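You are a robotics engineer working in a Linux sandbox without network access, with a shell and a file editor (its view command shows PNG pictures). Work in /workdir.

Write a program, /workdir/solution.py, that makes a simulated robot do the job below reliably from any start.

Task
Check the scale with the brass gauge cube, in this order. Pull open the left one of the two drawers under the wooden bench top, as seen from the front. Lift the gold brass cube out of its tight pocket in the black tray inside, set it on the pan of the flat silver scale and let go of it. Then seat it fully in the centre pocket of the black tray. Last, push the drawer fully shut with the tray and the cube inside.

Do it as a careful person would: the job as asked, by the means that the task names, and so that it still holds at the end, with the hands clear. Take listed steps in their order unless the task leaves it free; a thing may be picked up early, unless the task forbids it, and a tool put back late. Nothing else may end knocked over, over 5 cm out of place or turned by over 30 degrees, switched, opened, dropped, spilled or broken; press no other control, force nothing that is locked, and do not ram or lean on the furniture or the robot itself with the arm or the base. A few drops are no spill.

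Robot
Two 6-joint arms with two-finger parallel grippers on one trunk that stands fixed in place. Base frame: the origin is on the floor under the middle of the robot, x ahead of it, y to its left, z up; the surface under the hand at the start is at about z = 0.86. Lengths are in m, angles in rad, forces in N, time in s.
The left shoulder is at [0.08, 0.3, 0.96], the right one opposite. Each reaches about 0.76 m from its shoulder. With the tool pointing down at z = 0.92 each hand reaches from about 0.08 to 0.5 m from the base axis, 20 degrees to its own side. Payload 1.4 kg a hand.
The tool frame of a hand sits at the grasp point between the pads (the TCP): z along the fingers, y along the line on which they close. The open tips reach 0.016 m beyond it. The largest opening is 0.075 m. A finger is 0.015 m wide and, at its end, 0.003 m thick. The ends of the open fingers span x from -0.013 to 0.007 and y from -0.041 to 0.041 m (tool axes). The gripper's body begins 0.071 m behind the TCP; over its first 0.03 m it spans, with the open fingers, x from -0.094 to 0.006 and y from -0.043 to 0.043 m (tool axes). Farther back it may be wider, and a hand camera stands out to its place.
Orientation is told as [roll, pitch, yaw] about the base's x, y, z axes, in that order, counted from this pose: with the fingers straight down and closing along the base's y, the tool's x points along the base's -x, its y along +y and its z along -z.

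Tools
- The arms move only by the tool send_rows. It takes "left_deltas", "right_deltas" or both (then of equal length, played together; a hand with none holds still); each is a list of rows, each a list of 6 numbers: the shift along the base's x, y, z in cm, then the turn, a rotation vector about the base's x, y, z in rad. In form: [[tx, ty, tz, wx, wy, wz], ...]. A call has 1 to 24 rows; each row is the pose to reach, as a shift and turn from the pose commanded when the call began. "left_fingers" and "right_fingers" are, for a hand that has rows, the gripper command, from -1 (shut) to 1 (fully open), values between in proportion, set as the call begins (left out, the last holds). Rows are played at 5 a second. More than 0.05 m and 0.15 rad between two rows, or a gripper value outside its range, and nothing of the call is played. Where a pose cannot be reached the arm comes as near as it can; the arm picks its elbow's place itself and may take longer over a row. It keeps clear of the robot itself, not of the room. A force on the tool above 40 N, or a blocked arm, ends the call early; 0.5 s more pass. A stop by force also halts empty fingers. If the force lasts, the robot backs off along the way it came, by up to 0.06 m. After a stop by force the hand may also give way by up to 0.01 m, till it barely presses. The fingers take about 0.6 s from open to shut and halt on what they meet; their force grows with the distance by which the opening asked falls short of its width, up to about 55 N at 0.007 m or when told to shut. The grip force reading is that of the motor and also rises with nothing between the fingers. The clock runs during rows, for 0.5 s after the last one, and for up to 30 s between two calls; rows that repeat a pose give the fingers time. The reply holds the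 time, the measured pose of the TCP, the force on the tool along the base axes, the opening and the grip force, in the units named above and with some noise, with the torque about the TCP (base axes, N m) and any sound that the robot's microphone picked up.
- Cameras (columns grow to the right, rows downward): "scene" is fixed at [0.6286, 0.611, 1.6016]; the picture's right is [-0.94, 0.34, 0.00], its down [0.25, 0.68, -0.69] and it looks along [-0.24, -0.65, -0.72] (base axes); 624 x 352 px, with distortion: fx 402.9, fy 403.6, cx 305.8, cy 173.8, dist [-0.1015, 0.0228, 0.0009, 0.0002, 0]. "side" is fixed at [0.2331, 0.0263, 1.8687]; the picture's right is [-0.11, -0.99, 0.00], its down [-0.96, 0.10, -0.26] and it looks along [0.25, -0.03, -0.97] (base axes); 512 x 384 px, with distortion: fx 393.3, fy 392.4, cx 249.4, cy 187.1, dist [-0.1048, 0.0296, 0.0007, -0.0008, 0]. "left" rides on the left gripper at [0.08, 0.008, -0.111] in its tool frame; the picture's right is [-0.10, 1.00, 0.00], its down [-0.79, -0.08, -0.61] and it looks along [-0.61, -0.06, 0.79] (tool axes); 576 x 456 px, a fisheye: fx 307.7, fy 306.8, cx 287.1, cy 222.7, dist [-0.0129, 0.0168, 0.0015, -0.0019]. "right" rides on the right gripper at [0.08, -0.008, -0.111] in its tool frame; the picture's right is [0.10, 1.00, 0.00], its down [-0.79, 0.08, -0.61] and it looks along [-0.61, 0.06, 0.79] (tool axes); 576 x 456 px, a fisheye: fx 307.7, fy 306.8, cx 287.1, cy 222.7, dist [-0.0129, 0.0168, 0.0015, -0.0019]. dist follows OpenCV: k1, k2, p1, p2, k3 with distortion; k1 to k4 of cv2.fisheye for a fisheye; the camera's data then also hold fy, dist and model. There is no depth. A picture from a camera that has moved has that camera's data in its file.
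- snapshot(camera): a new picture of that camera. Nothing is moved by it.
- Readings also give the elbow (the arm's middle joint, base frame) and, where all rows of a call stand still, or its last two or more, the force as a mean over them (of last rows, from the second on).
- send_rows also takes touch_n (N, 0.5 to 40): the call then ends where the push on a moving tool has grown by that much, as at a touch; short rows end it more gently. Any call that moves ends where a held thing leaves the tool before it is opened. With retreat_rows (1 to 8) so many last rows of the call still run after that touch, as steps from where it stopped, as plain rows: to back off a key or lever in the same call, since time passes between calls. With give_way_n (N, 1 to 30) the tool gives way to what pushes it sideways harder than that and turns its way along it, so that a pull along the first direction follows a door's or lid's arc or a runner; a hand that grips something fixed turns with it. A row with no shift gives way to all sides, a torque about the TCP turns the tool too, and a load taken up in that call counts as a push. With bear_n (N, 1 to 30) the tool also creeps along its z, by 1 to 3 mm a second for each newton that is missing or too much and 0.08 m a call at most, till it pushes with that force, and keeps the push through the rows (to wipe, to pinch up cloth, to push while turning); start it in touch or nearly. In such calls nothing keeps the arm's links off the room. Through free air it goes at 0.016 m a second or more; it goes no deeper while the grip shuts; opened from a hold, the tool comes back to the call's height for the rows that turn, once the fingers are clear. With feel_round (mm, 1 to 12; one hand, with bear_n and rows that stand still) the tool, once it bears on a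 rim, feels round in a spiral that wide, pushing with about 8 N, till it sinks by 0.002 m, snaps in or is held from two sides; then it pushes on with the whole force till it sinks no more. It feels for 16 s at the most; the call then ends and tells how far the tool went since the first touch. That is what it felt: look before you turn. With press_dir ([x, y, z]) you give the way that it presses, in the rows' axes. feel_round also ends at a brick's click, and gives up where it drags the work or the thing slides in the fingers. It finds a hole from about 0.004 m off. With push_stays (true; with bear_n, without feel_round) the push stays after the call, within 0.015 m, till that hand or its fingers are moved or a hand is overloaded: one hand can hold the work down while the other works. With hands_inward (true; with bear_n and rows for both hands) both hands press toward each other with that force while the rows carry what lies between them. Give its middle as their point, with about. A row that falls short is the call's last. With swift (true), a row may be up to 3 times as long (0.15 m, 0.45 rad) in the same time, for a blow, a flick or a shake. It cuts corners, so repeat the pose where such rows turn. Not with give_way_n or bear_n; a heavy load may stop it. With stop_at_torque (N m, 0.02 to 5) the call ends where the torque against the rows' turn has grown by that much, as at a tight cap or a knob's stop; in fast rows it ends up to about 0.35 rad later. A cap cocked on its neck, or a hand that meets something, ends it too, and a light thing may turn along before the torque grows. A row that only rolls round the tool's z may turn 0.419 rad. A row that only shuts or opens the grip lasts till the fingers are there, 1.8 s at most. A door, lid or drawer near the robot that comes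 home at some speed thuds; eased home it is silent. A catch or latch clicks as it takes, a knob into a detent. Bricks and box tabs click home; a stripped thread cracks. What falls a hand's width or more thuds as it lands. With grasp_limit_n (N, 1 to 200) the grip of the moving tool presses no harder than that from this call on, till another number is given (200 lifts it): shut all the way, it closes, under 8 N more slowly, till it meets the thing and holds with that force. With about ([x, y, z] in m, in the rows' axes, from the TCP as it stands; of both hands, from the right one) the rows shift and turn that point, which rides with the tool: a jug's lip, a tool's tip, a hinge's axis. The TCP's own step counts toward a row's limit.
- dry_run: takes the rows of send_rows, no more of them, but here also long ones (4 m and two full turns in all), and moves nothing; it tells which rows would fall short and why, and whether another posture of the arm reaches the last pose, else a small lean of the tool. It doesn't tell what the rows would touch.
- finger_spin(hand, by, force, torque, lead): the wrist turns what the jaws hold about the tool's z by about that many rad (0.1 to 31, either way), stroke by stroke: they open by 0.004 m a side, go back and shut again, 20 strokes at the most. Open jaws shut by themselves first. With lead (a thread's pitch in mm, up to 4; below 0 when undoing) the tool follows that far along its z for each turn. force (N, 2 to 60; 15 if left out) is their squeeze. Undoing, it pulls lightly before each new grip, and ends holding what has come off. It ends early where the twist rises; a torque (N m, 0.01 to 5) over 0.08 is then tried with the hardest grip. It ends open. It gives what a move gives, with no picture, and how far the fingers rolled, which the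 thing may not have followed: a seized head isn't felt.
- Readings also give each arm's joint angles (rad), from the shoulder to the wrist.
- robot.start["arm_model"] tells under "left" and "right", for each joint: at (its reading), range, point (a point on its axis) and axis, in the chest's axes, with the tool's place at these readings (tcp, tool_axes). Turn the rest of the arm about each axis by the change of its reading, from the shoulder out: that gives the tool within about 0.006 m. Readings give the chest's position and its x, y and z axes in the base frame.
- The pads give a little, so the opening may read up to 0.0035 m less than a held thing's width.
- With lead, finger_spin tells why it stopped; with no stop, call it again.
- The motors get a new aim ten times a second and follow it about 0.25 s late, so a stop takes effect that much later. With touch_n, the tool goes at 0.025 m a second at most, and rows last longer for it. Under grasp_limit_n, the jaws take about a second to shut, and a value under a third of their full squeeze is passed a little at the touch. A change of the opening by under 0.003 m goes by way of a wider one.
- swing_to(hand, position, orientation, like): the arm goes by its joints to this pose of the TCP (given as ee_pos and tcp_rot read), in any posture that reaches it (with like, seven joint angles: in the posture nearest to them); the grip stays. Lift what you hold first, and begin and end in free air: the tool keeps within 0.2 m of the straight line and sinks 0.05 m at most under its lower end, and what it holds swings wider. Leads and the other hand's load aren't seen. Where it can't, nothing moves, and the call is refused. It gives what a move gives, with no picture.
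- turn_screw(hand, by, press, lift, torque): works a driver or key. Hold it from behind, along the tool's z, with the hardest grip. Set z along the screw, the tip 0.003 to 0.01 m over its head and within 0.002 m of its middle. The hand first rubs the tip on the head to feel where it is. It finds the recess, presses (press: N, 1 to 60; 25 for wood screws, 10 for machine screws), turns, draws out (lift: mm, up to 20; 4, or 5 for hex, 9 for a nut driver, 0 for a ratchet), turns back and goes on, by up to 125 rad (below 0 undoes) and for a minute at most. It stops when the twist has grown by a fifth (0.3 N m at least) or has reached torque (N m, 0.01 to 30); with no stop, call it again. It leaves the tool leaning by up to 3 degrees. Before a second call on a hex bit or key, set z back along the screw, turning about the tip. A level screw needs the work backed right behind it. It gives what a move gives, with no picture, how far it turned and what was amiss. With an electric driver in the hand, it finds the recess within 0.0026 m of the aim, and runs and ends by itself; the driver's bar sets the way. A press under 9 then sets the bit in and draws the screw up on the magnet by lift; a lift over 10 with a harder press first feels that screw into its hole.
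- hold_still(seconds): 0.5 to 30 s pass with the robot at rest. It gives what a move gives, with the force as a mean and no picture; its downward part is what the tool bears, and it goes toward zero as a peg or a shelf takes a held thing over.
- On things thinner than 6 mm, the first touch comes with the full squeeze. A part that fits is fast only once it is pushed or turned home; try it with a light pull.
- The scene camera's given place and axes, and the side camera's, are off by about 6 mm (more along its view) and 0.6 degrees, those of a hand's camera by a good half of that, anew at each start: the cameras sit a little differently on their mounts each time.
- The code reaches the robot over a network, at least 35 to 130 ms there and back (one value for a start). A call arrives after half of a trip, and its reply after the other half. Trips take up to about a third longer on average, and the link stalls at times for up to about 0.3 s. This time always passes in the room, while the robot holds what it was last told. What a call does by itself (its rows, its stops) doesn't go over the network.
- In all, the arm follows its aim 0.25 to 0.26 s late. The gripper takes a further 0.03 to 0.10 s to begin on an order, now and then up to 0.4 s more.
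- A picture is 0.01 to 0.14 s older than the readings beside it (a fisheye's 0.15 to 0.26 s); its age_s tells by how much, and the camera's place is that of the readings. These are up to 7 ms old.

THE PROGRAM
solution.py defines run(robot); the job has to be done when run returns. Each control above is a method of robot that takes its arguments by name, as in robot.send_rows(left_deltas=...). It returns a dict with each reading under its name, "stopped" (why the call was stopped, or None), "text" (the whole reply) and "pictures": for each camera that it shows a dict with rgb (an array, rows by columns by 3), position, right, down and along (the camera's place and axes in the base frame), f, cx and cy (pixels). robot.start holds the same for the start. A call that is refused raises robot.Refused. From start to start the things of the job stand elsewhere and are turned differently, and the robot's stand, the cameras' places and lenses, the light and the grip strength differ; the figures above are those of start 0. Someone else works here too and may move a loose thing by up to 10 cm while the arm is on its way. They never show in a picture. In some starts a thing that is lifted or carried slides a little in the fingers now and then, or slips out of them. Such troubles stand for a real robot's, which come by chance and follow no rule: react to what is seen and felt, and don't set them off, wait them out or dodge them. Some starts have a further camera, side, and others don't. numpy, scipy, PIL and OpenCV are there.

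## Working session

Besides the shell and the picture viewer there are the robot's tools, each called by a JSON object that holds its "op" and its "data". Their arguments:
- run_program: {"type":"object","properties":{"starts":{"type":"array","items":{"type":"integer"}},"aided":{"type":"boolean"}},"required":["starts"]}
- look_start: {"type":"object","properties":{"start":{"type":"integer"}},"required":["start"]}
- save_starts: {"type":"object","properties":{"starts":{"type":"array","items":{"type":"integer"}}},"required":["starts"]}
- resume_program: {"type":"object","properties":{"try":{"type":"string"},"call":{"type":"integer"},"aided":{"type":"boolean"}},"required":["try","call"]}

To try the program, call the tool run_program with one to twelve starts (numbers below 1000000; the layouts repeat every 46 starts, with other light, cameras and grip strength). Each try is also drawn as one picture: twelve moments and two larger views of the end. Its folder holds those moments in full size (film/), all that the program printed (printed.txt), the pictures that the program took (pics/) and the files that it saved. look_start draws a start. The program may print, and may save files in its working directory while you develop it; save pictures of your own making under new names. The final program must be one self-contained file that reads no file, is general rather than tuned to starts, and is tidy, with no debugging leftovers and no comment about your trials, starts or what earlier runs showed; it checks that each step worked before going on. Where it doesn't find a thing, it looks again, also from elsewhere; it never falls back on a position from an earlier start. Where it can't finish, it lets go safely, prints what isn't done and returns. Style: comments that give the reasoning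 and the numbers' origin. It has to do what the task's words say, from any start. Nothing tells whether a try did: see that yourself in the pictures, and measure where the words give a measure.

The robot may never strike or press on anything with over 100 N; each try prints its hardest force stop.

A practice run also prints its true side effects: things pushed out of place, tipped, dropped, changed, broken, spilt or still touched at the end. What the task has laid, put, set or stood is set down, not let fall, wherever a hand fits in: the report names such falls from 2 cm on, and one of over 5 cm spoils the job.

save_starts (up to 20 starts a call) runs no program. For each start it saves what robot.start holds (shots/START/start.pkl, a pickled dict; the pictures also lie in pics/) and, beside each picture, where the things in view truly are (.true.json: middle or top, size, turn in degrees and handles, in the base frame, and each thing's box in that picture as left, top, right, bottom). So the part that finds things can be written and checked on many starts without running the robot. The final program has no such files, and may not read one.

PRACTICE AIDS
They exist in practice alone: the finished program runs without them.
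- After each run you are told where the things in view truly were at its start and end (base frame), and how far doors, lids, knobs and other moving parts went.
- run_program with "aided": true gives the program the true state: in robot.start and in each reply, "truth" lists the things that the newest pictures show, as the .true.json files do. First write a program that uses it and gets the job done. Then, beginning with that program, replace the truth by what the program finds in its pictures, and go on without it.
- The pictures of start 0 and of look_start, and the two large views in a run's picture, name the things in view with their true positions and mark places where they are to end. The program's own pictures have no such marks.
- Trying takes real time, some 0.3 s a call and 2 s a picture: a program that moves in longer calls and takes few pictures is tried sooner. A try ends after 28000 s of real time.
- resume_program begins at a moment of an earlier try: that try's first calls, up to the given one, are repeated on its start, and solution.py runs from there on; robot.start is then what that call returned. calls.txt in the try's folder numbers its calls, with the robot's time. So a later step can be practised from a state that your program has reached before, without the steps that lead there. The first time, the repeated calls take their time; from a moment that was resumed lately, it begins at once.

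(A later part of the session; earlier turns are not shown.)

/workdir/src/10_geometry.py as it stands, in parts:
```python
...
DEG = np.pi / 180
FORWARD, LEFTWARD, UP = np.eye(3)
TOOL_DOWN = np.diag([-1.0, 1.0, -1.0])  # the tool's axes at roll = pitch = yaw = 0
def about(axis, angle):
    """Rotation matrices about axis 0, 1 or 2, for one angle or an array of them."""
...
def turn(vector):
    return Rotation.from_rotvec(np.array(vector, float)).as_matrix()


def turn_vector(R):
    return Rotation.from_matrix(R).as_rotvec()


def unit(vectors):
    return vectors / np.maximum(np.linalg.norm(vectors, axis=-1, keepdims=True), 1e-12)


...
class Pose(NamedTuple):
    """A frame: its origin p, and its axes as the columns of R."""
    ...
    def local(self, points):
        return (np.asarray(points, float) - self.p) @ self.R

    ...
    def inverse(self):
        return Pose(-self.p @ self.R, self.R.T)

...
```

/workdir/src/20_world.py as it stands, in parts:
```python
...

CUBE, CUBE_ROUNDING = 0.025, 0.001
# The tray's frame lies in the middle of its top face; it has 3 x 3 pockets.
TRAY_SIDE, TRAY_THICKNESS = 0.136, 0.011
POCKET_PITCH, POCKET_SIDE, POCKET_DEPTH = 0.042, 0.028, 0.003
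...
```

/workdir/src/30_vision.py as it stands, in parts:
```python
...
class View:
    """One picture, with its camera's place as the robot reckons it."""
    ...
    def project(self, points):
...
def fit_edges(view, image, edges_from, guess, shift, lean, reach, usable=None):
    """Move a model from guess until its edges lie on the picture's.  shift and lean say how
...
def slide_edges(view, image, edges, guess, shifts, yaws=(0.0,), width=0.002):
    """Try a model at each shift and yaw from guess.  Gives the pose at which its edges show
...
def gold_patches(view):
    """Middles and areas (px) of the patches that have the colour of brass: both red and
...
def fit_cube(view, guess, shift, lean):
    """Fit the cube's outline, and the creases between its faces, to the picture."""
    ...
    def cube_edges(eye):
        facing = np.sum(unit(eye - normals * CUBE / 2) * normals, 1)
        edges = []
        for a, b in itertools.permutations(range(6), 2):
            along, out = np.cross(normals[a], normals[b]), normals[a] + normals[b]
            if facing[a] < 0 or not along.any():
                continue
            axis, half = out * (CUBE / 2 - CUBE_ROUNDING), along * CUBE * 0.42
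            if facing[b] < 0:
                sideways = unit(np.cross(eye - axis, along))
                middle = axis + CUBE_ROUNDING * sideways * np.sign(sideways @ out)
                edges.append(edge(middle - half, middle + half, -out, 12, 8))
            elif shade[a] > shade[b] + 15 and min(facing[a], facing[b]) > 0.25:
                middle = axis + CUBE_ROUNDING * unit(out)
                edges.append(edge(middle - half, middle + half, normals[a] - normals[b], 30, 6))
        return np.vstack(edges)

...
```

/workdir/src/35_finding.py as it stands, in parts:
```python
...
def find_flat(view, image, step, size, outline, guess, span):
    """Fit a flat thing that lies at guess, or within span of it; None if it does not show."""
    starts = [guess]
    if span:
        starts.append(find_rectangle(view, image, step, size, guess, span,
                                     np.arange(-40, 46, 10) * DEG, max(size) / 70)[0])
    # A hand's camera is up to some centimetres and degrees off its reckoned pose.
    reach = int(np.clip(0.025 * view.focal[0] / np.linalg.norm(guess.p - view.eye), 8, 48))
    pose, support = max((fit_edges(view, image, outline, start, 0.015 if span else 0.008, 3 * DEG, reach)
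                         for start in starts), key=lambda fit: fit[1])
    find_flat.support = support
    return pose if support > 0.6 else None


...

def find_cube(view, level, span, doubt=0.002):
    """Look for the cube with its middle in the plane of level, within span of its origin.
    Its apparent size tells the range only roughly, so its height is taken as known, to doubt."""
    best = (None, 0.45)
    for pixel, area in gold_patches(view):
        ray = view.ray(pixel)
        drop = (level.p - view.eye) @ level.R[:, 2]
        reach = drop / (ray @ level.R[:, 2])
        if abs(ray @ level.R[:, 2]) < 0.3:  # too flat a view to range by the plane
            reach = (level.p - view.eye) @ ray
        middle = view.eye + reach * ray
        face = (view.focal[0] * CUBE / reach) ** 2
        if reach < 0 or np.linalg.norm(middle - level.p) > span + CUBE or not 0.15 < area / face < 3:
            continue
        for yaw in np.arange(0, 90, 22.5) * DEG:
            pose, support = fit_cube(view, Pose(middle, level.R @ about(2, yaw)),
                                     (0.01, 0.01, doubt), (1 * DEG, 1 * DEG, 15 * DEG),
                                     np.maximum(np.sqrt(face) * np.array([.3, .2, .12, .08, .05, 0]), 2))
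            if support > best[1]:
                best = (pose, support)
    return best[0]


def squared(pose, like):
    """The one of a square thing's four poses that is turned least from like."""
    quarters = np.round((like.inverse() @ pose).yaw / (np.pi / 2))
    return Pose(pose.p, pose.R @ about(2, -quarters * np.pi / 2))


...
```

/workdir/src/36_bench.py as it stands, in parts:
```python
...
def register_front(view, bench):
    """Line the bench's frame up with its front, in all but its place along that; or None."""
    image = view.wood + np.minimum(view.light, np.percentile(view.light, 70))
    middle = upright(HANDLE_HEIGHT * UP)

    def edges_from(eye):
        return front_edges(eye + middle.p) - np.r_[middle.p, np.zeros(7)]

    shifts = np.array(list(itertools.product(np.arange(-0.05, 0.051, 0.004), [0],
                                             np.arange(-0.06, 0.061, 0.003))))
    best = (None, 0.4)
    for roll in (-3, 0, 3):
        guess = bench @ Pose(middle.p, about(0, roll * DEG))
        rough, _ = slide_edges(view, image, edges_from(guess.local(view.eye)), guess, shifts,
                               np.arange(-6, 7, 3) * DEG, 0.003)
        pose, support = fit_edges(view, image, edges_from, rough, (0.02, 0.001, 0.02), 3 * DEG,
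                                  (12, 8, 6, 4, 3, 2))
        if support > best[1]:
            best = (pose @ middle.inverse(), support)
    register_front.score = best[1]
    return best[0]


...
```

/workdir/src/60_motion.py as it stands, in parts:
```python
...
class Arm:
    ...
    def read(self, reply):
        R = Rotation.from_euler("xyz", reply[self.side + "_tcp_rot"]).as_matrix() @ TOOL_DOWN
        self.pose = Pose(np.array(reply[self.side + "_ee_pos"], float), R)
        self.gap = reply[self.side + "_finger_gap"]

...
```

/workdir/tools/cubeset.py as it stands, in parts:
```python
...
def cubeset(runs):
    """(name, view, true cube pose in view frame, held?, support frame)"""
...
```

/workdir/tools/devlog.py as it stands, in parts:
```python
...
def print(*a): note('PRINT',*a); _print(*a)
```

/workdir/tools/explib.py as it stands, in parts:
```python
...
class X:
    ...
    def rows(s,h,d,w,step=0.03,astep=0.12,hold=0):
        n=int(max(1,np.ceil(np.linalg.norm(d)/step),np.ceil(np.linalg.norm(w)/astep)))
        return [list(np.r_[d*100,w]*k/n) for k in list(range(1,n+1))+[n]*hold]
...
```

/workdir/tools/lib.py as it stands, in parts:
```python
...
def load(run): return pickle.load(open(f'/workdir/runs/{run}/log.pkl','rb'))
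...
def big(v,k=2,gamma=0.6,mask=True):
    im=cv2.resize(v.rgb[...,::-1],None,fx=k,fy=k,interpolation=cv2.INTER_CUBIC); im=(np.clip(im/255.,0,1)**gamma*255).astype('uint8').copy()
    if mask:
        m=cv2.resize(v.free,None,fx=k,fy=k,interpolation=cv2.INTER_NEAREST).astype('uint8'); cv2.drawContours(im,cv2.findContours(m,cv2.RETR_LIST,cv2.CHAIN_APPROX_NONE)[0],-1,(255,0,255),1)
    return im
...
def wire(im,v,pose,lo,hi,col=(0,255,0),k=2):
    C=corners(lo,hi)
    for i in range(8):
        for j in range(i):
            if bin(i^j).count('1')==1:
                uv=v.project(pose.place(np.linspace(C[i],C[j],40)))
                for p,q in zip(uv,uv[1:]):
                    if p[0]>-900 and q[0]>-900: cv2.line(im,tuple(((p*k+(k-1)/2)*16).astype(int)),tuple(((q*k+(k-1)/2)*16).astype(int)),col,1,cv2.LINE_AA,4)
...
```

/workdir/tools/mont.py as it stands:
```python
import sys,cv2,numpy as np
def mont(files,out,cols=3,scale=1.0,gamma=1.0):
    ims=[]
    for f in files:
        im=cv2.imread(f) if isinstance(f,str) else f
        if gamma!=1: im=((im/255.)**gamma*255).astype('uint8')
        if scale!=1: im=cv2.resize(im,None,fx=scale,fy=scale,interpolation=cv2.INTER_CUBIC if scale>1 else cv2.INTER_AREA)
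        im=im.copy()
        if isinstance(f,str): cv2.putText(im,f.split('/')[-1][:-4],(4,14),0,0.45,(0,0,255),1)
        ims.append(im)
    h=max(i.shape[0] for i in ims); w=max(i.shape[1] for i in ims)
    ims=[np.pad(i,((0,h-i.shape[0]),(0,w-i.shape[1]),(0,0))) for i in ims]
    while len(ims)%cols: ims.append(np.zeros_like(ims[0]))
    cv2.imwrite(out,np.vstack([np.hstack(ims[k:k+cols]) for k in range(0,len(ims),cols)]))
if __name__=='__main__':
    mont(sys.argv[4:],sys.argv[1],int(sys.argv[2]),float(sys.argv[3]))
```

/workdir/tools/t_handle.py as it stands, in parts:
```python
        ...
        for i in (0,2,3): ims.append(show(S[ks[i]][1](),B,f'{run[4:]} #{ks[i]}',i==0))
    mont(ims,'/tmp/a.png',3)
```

```bash
cd /workdir; python3 - <<'E'
def sub(p,a,b,count=1):
    s=open(p).read(); assert a in s,(p,a); open(p,'w').write(s.replace(a,b))
def cut(p,a,b,new):
    s=open(p).read(); i=s.index(a); j=s.index(b,i) if b else len(s); open(p,'w').write(s[:i]+new+s[j:])
# ---- vision
sub('src/30_vision.py',"axis, half = out * (CUBE / 2 - CUBE_ROUNDING), along * CUBE * 0.42","axis, half = out * (CUBE / 2 - CUBE_ROUNDING - CUBE_DARK_RIM), along * CUBE * 0.42")
sub('src/20_world.py',"CUBE, CUBE_ROUNDING = 0.025, 0.001\n","CUBE, CUBE_ROUNDING = 0.025, 0.001\nCUBE_DARK_RIM = 0.0003                  # so much of its rounded edges does not show as gold\n")
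cut('src/35_finding.py','def find_cube','def squared','''def find_cube(view, guess, span, lean, yaws=(0,)):
    """Look for the cube within span of guess, and turned from it by about lean, per axis,
    around one of yaws (degrees).  Its range comes from its apparent size, to about 2 %."""
    best, up = (None, 0.6), guess.R[:, 2]
    for pixel, area in gold_patches(view):
        ray = view.ray(pixel)
        way = up if ray @ up < -0.3 else ray  # a flat view cannot be ranged by the height
        reach = (guess.p - view.eye) @ way / (ray @ way)
        middle = view.eye + reach * ray
        face = (view.focal[0] * CUBE / reach) ** 2
        if reach < 0 or np.linalg.norm(middle - guess.p) > span or not 0.15 < area / face < 3:
            continue
        for yaw in yaws:
            fit = fit_cube(view, Pose(middle, guess.R @ about(2, yaw * DEG)), 0.06 * reach, lean)
            best = max(best, fit, key=lambda fit: fit[1])
    return best[0]


''')
sub('src/35_finding.py',"    find_flat.support = support\n","")
sub('src/36_bench.py','''    best = (None, 0.4)
    for roll in (-3, 0, 3):
        guess = bench @ Pose(middle.p, about(0, roll * DEG))
        rough, _ = slide_edges(view, image, edges_from(guess.local(view.eye)), guess, shifts,
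                               np.arange(-6, 7, 3) * DEG, 0.003)
        pose, support = fit_edges(view, image, edges_from, rough, (0.02, 0.001, 0.02), 3 * DEG,
                                  (12, 8, 6, 4, 3, 2))
        if support > best[1]:
            best = (pose @ middle.inverse(), support)
    register_front.score = best[1]
    return best[0]
''','''    guess = bench @ middle
    rough, _ = slide_edges(view, image, edges_from(guess.local(view.eye)), guess, shifts,
                           np.arange(-6, 7, 3) * DEG, 0.003)
    pose, support = max((fit_edges(view, image, edges_from, start, (0.02, 0.001, 0.02), 3 * DEG, 48)
                         for start in (guess, rough)), key=lambda fit: fit[1])
    register_front.score = support
    return pose @ middle.inverse() if support > 0.5 else None
''')
sub('src/36_bench.py',"np.arange(-0.05, 0.051, 0.004), [0]","np.arange(-0.05, 0.1, 0.004), [0]")
E
python3 tools/t_handle.py 012_start2 012_start3 012_start11 012_start5
python3 - <<'E'
exec(open('/workdir/tools/lib.py').read())
D=pickle.load(open('/tmp/cubeset.pkl','rb')); rng=np.random.default_rng(1); rows=[]
for d in D:
    if min(d['tilt'],180-d['tilt'])>1 or d['on']!='tray': continue
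    sd=d['side']; tool=Pose(np.array(d['tool'][sd+'_ee_pos']),Rotation.from_euler('xyz',d['tool'][sd+'_tcp_rot']).as_matrix()@TOOL_DOWN)
    v=View(d['pic'],tool,d['tool'][sd+'_finger_gap']); c=Pose(d['p'],d['R']); r=np.linalg.norm(c.p-v.eye); s=unit(c.p-v.eye); side=unit(np.cross(UP,s)); fw=np.cross(side,UP)
    if r>0.28: continue
    f=find_cube(v,c@Pose(rng.normal(size=3)*0.003,turn(rng.normal(size=3)*5*DEG)),0.05,8*DEG)
    if f is None: print('none',d['run'],d['n']); continue
    w=turn_vector(f.R@c.R.T)/DEG
    rows.append((d['n'],d['held'],r*1000,np.degrees(np.arcsin(-s[2])),(f.p-c.p)@s/r*100,w@side,w@fw,w[2]))
R=np.array(rows); np.set_printoptions(precision=1)
for m in (R[:,1]>0,R[:,1]==0): print(m.sum()); print(np.percentile(R[m][:,2:],[0,10,50,90,100],axis=0))
E
```

```text
start2 #3 end 10 [0.07  0.005 0.007] eye [  0. -25.  23.] h [ -2.   1. -23.] rot [ 0.  0. -2.]
start2 #7 sup 0.97 [ 0.07   0.003 -0.003] eye [-4. 11.  4.] h [ 4. -9.  1.] rot [ 1.1 -0.8  0.4]
start2 #10 sup 0.87 [ 0.07   0.003 -0.003] eye [-6. 11. -1.] h [ 5. -9.  2.] rot [1.2 0.3 0.7]
start3 #4 end 11 [0.051 0.004 0.019] eye [   2. -133.  -85.] h [-30.  88.  85.] rot [ 0.  0. -6.]
start3 #8 sup 0.85 [ 0.079  0.001 -0.003] eye [ 32.  -2. -17.] h [-30.   6.  37.] rot [-4.8 -4.4  1.2]
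start3 #12 sup 0.78 [0.077 0.    0.001] eye [ 28. -67. -21.] h [-29.  70.  32.] rot [-4.6 -4.4  1.2]
start11 #4
start11 #8 sup 1.00 [0.055 0.004 0.006] eye [  7. -26.  14.] h [-5. 15. -1.] rot [-4.1 -2.4 -1.4]
start11 #10 sup 0.74 [0.065 0.004 0.006] eye [ -0. -34.  12.] h [ 2. 28. -4.] rot [-4.  -2.1 -0.7]
start5 #3 end -16 [0.068 0.005 0.008] eye [  1.  45. -14.] h [ 18. -19.  14.] rot [0. 0. 3.]
start5 #7 sup 0.81 [0.076 0.004 0.001] eye [ -4. -14.   2.] h [2. 6. 3.] rot [-3.  -0.3 -1.7]
start5 #10 sup 0.77 [ 0.076  0.003 -0.001] eye [ -5. -13.   1.] h [3. 9. 2.] rot [-2.8  0.3 -1.3]
none 011_start2 90
8
[[143.2  28.3  -0.9  -1.7  -2.8  -2.6]
 [143.2  28.6  -0.3  -1.7  -2.1  -2. ]
 [146.3  53.7   0.3  -0.9  -0.8  -0.3]
 [147.5  54.3   1.8   2.   -0.1   0.4]
 [147.9  54.5   2.3   4.7   0.2   0.5]]
25
[[133.   14.1  -1.3  -2.5  -1.5  -2.4]
 [139.5  15.7  -1.3  -2.3  -1.3  -1.4]
 [165.3  35.4  -0.3  -0.7   0.1  -0.3]
 [206.   56.9   2.2   6.2   1.1   2.4]
 [230.2  66.    3.9  13.5   2.4   5.8]]
```

```bash
cd /workdir; python3 - <<'E'
exec(open('/workdir/tools/lib.py').read())
D=pickle.load(open('/tmp/cubeset.pkl','rb')); rng=np.random.default_rng(1); ims=[]
for d in D:
    if min(d['tilt'],180-d['tilt'])>1 or d['on']!='tray' or d['held']: continue
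    sd=d['side']; tool=Pose(np.array(d['tool'][sd+'_ee_pos']),Rotation.from_euler('xyz',d['tool'][sd+'_tcp_rot']).as_matrix()@TOOL_DOWN)
    v=View(d['pic'],tool,d['tool'][sd+'_finger_gap']); c=Pose(d['p'],d['R']); r=np.linalg.norm(c.p-v.eye); s=unit(c.p-v.eye); side=unit(np.cross(UP,s)); fw=np.cross(side,UP)
    if r>0.28: continue
    f=find_cube(v,c@Pose(rng.normal(size=3)*0.003,turn(rng.normal(size=3)*5*DEG)),0.05,8*DEG)
    w=turn_vector(f.R@c.R.T)/DEG if f else np.zeros(3)
    if f is None or abs(w@side)>2.2 or len(ims)<2:
        im=big(v,4,.7,False); 
        if f: wire(im,v,f,[-CUBE/2]*3,[CUBE/2]*3,(255,0,0),4)
        x,y=np.clip(v.project(c.p),50,400).astype(int)*4; im=im[y-190:y+190,x-190:x+190].copy(); cv2.putText(im,f"{d['run'][9:]} {d['n']} {w@side:.1f}",(4,20),0,.7,(0,255,255),2); ims.append(im)
mont(ims[:10],'/tmp/a.png',5,0.9)
E
```

```text
(no output)
```

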